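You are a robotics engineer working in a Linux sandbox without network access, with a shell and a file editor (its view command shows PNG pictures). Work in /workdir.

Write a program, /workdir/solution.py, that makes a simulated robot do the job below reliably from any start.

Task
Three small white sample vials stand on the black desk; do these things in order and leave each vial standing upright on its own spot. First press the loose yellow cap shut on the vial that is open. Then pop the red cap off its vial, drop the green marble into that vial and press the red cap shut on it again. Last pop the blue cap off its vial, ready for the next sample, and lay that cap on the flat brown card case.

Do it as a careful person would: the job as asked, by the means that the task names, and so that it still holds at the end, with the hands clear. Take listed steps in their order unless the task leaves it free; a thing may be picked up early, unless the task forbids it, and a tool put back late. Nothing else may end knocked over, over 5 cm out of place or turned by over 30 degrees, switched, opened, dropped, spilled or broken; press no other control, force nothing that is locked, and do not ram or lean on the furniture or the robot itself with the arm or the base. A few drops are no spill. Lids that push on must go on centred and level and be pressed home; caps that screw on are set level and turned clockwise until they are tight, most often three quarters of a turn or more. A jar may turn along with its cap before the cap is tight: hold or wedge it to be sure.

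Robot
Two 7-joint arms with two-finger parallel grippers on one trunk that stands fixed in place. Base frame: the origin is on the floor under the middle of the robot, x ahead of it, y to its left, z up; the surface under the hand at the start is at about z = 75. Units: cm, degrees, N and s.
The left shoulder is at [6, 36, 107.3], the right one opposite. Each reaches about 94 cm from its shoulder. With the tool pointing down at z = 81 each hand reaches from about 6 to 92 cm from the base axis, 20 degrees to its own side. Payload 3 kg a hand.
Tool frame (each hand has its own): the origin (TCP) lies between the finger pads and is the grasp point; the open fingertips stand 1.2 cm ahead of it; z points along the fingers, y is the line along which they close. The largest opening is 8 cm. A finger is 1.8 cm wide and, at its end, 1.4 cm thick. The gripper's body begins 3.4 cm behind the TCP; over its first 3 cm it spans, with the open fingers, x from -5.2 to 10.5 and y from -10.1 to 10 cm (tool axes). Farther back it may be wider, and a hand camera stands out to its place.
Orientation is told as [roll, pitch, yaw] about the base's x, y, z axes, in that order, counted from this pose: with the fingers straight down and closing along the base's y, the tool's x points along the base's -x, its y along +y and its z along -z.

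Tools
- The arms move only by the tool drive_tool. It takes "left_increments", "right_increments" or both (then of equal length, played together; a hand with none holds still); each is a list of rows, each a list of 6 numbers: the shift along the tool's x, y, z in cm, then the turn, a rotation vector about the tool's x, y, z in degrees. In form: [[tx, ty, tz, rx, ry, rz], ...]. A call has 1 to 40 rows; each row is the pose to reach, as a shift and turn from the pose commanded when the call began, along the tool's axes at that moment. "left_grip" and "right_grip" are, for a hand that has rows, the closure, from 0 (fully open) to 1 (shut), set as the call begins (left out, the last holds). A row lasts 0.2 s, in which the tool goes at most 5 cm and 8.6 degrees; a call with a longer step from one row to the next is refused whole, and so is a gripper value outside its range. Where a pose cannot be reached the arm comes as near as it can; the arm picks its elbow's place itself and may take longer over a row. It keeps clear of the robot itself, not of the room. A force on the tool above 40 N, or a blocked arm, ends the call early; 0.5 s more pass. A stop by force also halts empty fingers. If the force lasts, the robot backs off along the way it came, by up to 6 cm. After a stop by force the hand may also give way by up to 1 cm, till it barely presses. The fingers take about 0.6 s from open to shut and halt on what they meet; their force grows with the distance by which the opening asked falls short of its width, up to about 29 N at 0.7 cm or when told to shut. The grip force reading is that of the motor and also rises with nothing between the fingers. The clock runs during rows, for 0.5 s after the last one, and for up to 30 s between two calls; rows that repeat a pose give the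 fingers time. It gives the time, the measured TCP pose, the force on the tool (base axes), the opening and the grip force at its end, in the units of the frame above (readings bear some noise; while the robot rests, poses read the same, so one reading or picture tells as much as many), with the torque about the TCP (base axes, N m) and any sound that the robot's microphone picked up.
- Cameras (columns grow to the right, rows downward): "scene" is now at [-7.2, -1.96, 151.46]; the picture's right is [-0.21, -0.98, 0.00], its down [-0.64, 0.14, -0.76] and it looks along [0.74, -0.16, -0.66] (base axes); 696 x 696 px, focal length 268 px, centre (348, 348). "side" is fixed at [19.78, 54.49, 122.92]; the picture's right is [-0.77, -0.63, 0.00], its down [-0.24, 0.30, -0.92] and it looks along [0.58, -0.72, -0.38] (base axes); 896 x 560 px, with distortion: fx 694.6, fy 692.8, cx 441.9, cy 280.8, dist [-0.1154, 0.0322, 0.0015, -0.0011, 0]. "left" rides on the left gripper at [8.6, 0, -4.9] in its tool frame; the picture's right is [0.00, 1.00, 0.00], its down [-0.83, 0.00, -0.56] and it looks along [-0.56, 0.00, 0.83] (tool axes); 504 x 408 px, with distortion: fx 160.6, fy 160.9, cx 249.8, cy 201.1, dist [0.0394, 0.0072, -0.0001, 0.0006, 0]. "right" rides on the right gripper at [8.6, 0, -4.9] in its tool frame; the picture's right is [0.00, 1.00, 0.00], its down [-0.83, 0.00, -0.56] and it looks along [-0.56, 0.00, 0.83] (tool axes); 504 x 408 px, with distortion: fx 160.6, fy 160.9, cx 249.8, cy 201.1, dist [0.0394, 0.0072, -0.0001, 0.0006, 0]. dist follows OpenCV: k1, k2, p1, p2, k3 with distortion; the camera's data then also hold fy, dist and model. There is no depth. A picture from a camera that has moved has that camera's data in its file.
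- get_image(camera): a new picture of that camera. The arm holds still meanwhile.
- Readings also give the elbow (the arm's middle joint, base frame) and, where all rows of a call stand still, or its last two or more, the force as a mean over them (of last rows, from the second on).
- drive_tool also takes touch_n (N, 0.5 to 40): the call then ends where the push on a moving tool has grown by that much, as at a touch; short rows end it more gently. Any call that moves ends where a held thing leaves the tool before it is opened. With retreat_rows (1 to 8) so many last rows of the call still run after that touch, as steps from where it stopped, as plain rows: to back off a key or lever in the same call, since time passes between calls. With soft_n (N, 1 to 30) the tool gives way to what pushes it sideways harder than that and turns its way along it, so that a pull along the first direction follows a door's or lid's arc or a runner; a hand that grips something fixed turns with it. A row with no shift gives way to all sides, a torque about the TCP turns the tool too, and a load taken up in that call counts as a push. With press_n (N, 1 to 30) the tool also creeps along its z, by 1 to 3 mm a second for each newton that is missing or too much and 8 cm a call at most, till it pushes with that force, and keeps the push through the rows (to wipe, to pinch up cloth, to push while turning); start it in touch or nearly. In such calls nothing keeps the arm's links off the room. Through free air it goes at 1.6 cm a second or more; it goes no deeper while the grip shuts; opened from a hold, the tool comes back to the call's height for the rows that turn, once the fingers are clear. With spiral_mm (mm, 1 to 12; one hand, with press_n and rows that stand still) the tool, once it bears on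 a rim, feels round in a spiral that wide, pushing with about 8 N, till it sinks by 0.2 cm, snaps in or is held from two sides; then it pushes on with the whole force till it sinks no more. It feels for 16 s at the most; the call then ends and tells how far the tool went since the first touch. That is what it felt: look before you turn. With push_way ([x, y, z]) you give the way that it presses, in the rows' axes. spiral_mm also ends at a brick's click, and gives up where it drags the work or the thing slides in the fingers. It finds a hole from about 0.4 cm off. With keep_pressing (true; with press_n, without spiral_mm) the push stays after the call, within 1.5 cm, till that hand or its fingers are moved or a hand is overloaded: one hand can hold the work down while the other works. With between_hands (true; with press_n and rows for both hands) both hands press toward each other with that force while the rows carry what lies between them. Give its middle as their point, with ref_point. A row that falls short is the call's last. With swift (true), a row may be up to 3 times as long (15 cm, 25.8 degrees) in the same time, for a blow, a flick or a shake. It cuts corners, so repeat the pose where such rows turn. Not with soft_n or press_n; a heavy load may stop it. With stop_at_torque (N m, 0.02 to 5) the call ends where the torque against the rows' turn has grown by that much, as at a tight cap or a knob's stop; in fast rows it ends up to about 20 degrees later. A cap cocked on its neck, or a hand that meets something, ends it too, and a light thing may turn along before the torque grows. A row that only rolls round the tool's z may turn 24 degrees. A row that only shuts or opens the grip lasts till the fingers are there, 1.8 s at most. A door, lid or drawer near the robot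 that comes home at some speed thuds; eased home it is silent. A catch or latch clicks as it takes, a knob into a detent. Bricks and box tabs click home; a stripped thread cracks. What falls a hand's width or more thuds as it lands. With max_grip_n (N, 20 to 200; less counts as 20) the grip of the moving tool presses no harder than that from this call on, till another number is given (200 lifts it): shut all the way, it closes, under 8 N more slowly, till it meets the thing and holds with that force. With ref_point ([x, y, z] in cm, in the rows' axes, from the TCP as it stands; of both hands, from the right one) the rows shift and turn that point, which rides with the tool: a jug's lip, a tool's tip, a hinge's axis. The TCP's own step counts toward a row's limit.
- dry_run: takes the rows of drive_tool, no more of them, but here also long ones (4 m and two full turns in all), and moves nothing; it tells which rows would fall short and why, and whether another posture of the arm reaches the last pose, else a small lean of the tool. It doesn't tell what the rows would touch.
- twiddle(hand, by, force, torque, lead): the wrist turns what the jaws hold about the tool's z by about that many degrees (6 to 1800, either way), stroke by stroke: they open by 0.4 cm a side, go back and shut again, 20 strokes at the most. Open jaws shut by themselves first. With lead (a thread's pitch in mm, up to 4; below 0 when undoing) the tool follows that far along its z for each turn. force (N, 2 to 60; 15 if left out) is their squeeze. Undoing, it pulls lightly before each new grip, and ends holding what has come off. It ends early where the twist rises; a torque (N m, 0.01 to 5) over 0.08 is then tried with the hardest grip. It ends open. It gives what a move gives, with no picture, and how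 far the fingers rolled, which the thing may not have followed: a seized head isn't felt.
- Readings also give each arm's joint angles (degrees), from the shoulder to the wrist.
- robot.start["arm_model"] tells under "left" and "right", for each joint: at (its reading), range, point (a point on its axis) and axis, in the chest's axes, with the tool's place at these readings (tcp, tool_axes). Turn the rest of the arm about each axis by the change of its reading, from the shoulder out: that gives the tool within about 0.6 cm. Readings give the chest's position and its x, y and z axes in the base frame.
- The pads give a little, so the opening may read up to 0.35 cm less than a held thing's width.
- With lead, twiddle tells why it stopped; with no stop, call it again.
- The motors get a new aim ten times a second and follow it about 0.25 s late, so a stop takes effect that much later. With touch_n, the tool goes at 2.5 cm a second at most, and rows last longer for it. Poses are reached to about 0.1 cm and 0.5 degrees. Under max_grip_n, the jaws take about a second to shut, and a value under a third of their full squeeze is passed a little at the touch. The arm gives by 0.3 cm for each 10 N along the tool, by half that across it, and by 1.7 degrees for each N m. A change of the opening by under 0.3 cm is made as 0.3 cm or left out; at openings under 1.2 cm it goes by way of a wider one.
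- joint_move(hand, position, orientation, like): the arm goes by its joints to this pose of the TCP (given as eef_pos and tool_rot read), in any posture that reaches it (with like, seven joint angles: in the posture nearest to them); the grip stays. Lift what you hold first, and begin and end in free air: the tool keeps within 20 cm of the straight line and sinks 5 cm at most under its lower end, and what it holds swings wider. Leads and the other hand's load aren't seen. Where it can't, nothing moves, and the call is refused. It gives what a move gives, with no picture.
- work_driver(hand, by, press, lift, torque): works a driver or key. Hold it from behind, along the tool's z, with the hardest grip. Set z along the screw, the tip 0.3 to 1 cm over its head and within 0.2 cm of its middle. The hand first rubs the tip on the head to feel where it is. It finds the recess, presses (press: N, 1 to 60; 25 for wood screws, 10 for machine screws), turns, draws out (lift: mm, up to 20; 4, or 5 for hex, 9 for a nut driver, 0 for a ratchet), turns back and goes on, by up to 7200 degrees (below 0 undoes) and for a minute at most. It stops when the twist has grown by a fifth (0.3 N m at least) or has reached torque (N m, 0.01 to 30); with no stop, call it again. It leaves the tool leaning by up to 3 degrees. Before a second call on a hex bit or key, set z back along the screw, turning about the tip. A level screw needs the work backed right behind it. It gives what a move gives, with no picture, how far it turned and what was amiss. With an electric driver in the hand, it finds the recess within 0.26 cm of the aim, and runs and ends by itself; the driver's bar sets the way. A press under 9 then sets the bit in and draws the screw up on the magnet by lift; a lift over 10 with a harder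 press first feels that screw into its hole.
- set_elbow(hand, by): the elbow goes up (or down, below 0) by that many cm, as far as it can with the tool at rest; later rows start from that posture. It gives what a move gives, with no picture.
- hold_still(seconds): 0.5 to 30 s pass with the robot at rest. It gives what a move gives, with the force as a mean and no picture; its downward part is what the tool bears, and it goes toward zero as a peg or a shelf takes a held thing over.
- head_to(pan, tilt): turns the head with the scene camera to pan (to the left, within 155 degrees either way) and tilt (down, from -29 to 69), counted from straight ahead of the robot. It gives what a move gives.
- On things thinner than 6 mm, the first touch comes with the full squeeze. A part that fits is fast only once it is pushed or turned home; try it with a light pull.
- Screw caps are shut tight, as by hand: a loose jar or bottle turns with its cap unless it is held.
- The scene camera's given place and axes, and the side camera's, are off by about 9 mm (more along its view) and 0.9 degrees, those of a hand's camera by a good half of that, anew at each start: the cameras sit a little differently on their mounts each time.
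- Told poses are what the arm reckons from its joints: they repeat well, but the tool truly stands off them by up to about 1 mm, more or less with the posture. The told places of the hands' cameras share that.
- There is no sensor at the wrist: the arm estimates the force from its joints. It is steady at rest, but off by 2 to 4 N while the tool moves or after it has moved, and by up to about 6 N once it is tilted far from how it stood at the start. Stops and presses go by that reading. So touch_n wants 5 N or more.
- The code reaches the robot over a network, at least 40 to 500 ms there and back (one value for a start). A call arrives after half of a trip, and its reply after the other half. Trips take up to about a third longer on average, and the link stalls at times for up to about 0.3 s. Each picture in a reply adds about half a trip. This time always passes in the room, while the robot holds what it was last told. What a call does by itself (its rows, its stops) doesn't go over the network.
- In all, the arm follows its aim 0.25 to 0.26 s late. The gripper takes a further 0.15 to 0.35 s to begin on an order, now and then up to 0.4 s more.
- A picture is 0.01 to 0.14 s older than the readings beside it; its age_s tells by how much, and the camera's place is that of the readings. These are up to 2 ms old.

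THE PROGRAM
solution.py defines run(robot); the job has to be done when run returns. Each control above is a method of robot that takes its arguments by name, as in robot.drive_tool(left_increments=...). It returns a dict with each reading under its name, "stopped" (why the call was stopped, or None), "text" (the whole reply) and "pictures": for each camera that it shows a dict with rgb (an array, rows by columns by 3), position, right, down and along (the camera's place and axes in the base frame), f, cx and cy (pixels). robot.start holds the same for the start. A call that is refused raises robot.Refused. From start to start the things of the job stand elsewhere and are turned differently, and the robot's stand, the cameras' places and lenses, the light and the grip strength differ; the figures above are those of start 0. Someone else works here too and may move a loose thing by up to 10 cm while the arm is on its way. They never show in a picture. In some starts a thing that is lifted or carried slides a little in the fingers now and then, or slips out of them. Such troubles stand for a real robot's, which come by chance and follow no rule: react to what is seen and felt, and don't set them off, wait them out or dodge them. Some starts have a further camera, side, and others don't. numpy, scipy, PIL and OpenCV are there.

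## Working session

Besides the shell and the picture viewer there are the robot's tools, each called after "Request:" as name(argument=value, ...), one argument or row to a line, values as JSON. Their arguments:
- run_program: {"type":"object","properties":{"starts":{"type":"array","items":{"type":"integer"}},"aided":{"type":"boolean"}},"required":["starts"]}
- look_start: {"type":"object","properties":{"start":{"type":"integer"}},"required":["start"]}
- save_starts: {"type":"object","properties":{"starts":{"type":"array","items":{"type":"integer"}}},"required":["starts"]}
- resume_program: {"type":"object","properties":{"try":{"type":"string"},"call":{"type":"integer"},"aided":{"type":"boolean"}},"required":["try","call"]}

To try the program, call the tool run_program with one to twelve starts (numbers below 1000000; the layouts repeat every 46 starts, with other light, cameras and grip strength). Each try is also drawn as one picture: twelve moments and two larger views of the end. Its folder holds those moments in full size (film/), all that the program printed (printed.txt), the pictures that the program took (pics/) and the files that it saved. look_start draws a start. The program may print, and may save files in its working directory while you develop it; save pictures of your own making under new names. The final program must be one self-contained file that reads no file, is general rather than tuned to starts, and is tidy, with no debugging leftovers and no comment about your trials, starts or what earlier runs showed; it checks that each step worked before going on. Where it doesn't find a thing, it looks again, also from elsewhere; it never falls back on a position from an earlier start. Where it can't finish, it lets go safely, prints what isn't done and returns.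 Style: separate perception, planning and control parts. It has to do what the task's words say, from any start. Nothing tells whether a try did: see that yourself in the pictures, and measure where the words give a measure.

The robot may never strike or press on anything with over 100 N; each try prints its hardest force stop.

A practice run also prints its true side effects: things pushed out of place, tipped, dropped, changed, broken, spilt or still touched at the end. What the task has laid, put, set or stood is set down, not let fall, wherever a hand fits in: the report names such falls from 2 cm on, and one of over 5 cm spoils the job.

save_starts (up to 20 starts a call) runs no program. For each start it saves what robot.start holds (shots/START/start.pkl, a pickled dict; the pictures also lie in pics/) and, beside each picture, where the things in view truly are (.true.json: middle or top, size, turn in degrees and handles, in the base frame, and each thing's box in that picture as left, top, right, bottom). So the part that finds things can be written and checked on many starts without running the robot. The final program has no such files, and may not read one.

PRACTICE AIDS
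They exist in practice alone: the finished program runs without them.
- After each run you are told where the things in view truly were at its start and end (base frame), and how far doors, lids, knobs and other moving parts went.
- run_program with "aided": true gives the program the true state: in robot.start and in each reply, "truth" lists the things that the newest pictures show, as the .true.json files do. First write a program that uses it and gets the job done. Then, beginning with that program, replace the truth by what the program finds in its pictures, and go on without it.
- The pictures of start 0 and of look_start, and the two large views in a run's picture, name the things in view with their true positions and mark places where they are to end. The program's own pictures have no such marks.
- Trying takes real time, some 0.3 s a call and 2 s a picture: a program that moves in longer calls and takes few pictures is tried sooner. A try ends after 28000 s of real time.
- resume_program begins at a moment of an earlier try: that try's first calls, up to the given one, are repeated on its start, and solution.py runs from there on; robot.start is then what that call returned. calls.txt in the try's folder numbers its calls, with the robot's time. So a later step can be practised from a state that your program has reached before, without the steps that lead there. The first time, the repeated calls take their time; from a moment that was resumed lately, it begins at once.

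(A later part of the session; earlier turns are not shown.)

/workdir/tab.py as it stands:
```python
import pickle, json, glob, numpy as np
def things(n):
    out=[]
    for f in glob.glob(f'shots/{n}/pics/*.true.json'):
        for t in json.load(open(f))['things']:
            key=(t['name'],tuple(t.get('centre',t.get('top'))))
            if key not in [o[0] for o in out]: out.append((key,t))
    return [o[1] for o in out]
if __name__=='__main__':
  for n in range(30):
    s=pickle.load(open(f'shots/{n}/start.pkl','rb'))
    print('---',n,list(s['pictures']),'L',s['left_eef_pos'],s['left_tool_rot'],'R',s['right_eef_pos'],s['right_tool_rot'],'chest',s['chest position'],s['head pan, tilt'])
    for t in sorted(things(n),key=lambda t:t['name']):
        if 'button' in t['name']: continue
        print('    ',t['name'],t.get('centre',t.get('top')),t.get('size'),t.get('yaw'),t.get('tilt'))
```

View /workdir/v/a.png

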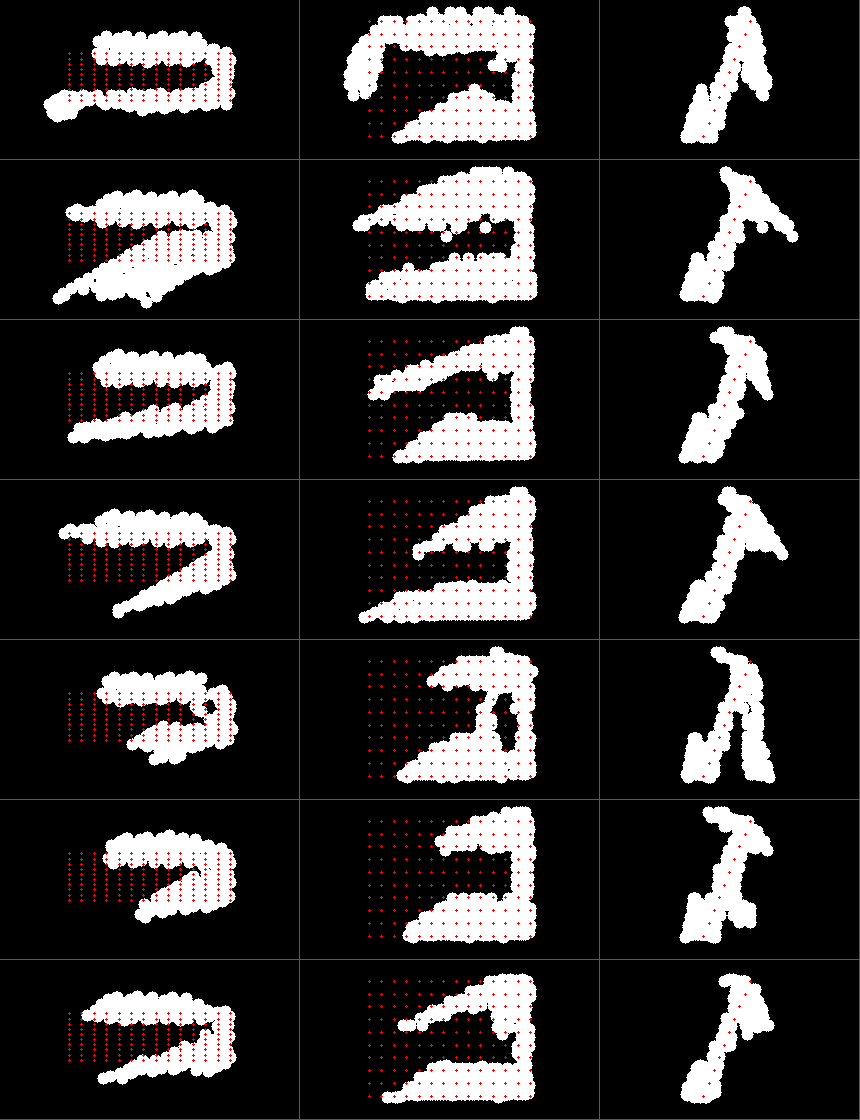

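```bash
cd /workdir && cat mock.py mocks.sh t_far.py
```

```text
"""offline mock robot: python mock.py module start... ; checks clearances against true furniture"""
import sys, pickle, importlib, numpy as np, os, time
from scipy.spatial.transform import Rotation as Rot
from tab import things
import srch
S=importlib.import_module(sys.argv[1])
class Refused(Exception): pass
class Mock:
    Refused=Refused
    def __init__(s,n,rng=None):
        st=pickle.load(open(f'/workdir/shots/{n}/start.pkl','rb')); T=things(n)
        tab=[t for t in T if t['name']=='tablet'][0]; s.tab=tab; off=np.array(tab['centre'][:2])-[50.1,-26.8]; o=np.r_[off,0]
        s.big,s.desk=srch.env(off)
        s.p={'red vial':np.array([75,9.9,77])+o,'blue vial':np.array([67.5,1.8,77])+o,'yellow vial':np.array([66.5,-8.5,77])+o,'yellow cap':np.array([75,-8.5,75.45])+o}
        for c in('red','blue'): s.p[c+' cap']=s.p[c+' vial']+[0,0,2.45]
        s.p['marble']=np.array([t for t in T if t['name']=='marble'][0]['centre']); card=[t for t in T if t['name']=='card case'][0]; s.card=np.array(card['centre']); s.yaw=card['yaw']
        if rng is not None:
            u=np.array([.7071,.7071,0]); v=np.array([.7071,-.7071,0])
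            def spot(r,z):
                while True:
                    p=np.array([rng.uniform(62,92),rng.uniform(-20,22),z]); q=p-o
                    if not(41.2+r+2<q@v<64 and q@u<78-r): continue
                    if min(np.hypot(p[0]-6,p[1]-y) for y in(36,-36))>89: continue
                    if min(np.linalg.norm((p-c)[:2]) for c in s.p.values())>r+2.5 and np.linalg.norm((p-tab['centre'])[:2])>19+r: return p
            s.p.pop('marble'); s.card=spot(5.5,75.6); s.yaw=rng.uniform(-180,180)
            while True:
                m=spot(1,75.8)
                if np.linalg.norm(m-s.card)>7.5: break
            s.p['marble']=m
        s.arms={h:S.Arm(st,h) for h in S.HANDS}; s.q={h:np.array(st[h+'_joint angles']) for h in S.HANDS}
        s.cmd={h:s.arms[h].pose(s.q[h]) for h in S.HANDS}; s.act=dict(s.cmd); s.w={h:8. for h in S.HANDS}; s.held={h:None for h in S.HANDS}
        s.shut={'red','blue'}; s.t=0; s.F={h:0 for h in S.HANDS}; s.sound=''; s.worst={}; s.notes=[]
        s.start=dict(st,**s.reply()); s.start['truth']=s.truth(); s.shell=S.box_edges(S.hand_boxes(4.),1.2); s.palm=S.box_edges(S.PALM,1.2)
    def truth(s):
        return [dict(name='marble' if n=='marble' else 'sample vial' if 'vial' in n else 'sample vial lid',centre=list(p)) for n,p in s.p.items()]+[dict(name='card case',centre=list(s.card),yaw=s.yaw),s.tab]
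    def reply(s):
        r=dict(stopped=None,text=s.sound,t=round(s.t,1)); s.sound=''
        for h in S.HANDS:
            r.update({h+'_eef_pos':s.act[h].position.round(2).tolist(),h+'_tool_rot':Rot.from_matrix(s.act[h].rotation@S.TOOL_DOWN).as_euler('xyz',degrees=True).tolist(),h+'_width':s.w[h],h+'_ft_force':[0,0,round(s.F[h],1)],h+'_grip_force':0,h+'_joint angles':s.q[h].tolist()})
        return r
    def check(s,h,Q):
        import inspect
        a=s.arms[h]; P=a.forward(Q)[0]; L=a.links(Q); H=s.shell@P.rotation.transpose(0,2,1)+P.position[:,None]
        where=[f.function for f in inspect.stack() if f.function in('survey','close_vial','open_vial','drop_marble','lay_on_card','park','recover','set_down','go')]
        for n,B in(('tablet',s.big[:2]),('helmet',s.big[2:3]),('monitor',s.big[3:])):
            f=(lambda X:np.linalg.norm(X-B[0][0]+[0,0,5.4],axis=-1)-12.2) if n=='helmet' else (lambda X:srch.sdf(B,X))
            g=min(f(H).min(),(f(L)-a.LINK_RADII).min())
            if g<s.worst.get(n,[99])[0]: s.worst[n]=(round(float(g),1),h[0],'/'.join(where[::-1]),round(s.t,1))
    def carry(s,h):
        if s.held[h]: n,c=s.held[h]; s.p[n]=s.act[h].position+s.act[h].rotation@c
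    def joint_move(s,hand,position,orientation,like):
        pose=S.Pose(np.array(position),Rot.from_euler('xyz',orientation,degrees=True).as_matrix()@S.TOOL_DOWN)
        q,miss=s.arms[hand].refine(S.Pose(pose.position[None],pose.rotation[None]),np.array(like)[None],2 if True else 6)
        if miss[0]>0.3: raise Refused(f'unreachable {miss}')
        s.check(hand,np.linspace(s.q[hand],q[0],8)); s.t+=1+np.abs(q[0]-s.q[hand]).max()/40; s.q[hand]=q[0]; s.cmd[hand]=s.act[hand]=pose; s.carry(hand); return s.reply()
    def drive_tool(s,**k):
        for h in S.HANDS:
            if h+'_increments' not in k: continue
            rows=np.array(k[h+'_increments']); assert len(rows)<=40; c=s.cmd[h]; s.t+=.5+.2*len(rows); Q=[]
            for r in rows:
                pose=S.Pose(c.position+c.rotation@r[:3],c.rotation@S.turn(r[3:]))
                q,miss=s.arms[h].refine(S.Pose(pose.position[None],pose.rotation[None]),s.q[h][None],4); s.q[h]=q[0]; Q.append(q[0])
            if miss[0]>0.2: s.notes.append(f'miss {miss[0]:.1f}')
            s.check(h,np.array(Q)); s.cmd[h]=s.act[h]=pose; s.F[h]=0
            if h+'_grip' in k:
                w=8*(1-k[h+'_grip']); s.w[h]=w
                if w<0.1:
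                    n=min(s.p,key=lambda n:np.linalg.norm(s.p[n]-pose.position+[0,0,.9]))
                    if np.linalg.norm(s.p[n]-pose.position)<1.5: s.w[h]=2*S.shape_of(n).radius-.15; s.held[h]=(n,(s.p[n]-pose.position)@pose.rotation) if 'vial' not in n else None
                elif s.held[h]:
                    n=s.held[h][0]; s.held[h]=None
                    if n=='marble' and np.linalg.norm((s.p[n]-s.p['red vial'])[:2])<.4: s.p[n]=s.p['red vial']-[0,0,.8]
            if s.held[h] and 'cap' in s.held[h][0]:
                n,c=s.held[h]; col=n.split()[0]; d=pose.position+pose.rotation@c-s.p[col+' vial']-[0,0,2.45]
                if np.linalg.norm(d[:2])<.4 and (d[2]<0 or col in s.shut):
                    s.F[h]=-20*d[2]; s.act[h]=S.shifted(pose,[0,0,-d[2]])
                    if col in s.shut and d[2]>.8: s.shut.remove(col); s.sound='heard: pop'; s.F[h]=0; s.act[h]=pose
                    elif col not in s.shut and d[2]<-.9: s.shut.add(col); s.sound='heard: snap'
            s.carry(h)
        return s.reply()
    def get_image(s,camera): s.t+=.2; return dict(truth=s.truth())
if __name__=='__main__':
    os.makedirs(f'/tmp/mock{os.getpid()}',exist_ok=True)
    for a in sys.argv[2:]:
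        n=int(a); os.chdir('/workdir'); m=Mock(n%30,np.random.default_rng(n) if n>=100 else None); os.chdir(f'/tmp/mock{os.getpid()}')
        print('---',n,'marble',m.p['marble'].round(1),'card',m.card.round(1))
        S.run(m); print('   ',m.worst,m.notes,flush=True)
#!/bin/bash
cd /workdir; ./build.sh stub sol_stub.py; a=(); b=(); i=0
for n in "$@"; do if (( i++ % 2 )); then b+=($n); else a+=($n); fi; done
export OMP_NUM_THREADS=1 OPENBLAS_NUM_THREADS=1
python mock.py sol_stub "${a[@]}" > /tmp/m1 2>&1 &  python mock.py sol_stub "${b[@]}" > /tmp/m2 2>&1; wait; cat /tmp/m1 /tmp/m2 | uniq -c | cut -c7- | grep -v "job is done"
import sys; sys.argv=['x','sol_stub']+sys.argv[1:]
from mock import *
np.set_printoptions(suppress=True,precision=2,linewidth=200)
def setup(n,rng=None):
    m=Mock(n,rng); j=S.Job(m); j.eyes.glance(); j.eyes.map_room(); return m,j
if __name__=='__main__':
    m,j=setup(18); a=j.planner.arms['left']
    q=np.array([[14.5,87.4,5.5,38.7,-13.1,6.9,-173.0],[14.4,81.0,4.5,47.3,-13.3,5.0,-171.8]]); L=a.links(q); print(a.forward(q)[0].position,a.slack(q))
    B=S.cylinder_balls(np.array([71.5,6.3,79.45]),S.SHAPES['cap'])
    print((np.linalg.norm(L[:,:,None]-B[:,:3],axis=-1)-B[:,3]).min(2)-a.LINK_RADII); print(L[0])
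    for n in (13,18,3,12):
        m,j=setup(n); P=j.planner; sc=j.scene; sc.places.pop('red cap'); sc.places['yellow cap']=sc.places['yellow vial']+[0,0,2.45]
        ob=P.obstacles('marble'); tall=np.arange(len(ob))<len(sc.tall)
        for h in S.HANDS:
            a=P.arms[h]; f,l,b=S.combinations(np.arange(-70,70,2.5),np.arange(26,56,1.5),[0,0.3]); G=S.pinch(sc.places['marble']-[0,0,.8],f,l); G=S.shifted(G,-S.heading(f)*b[:,None])
            q,miss=a.solve(G); ok=miss<0.1; L=a.links(q); g=(np.linalg.norm(L[:,:,None]-ob[:,:3],axis=-1)-ob[:,3]-a.LINK_RADII[:,None]).min(1)
            st=a.slack(q)[0]; gs,gt=g[:,~tall].min(1),g[:,tall].min(1)
            score=np.where(ok,np.minimum(np.minimum(gs,gt),3*st),-9)
            for i in np.argsort(-score)[:3]:
                if ok[i]: print(n,h,f[i],l[i],b[i],'small %.2f tall %.2f stretch %.2f'%(gs[i],gt[i],st[i]),q[i].round())
```

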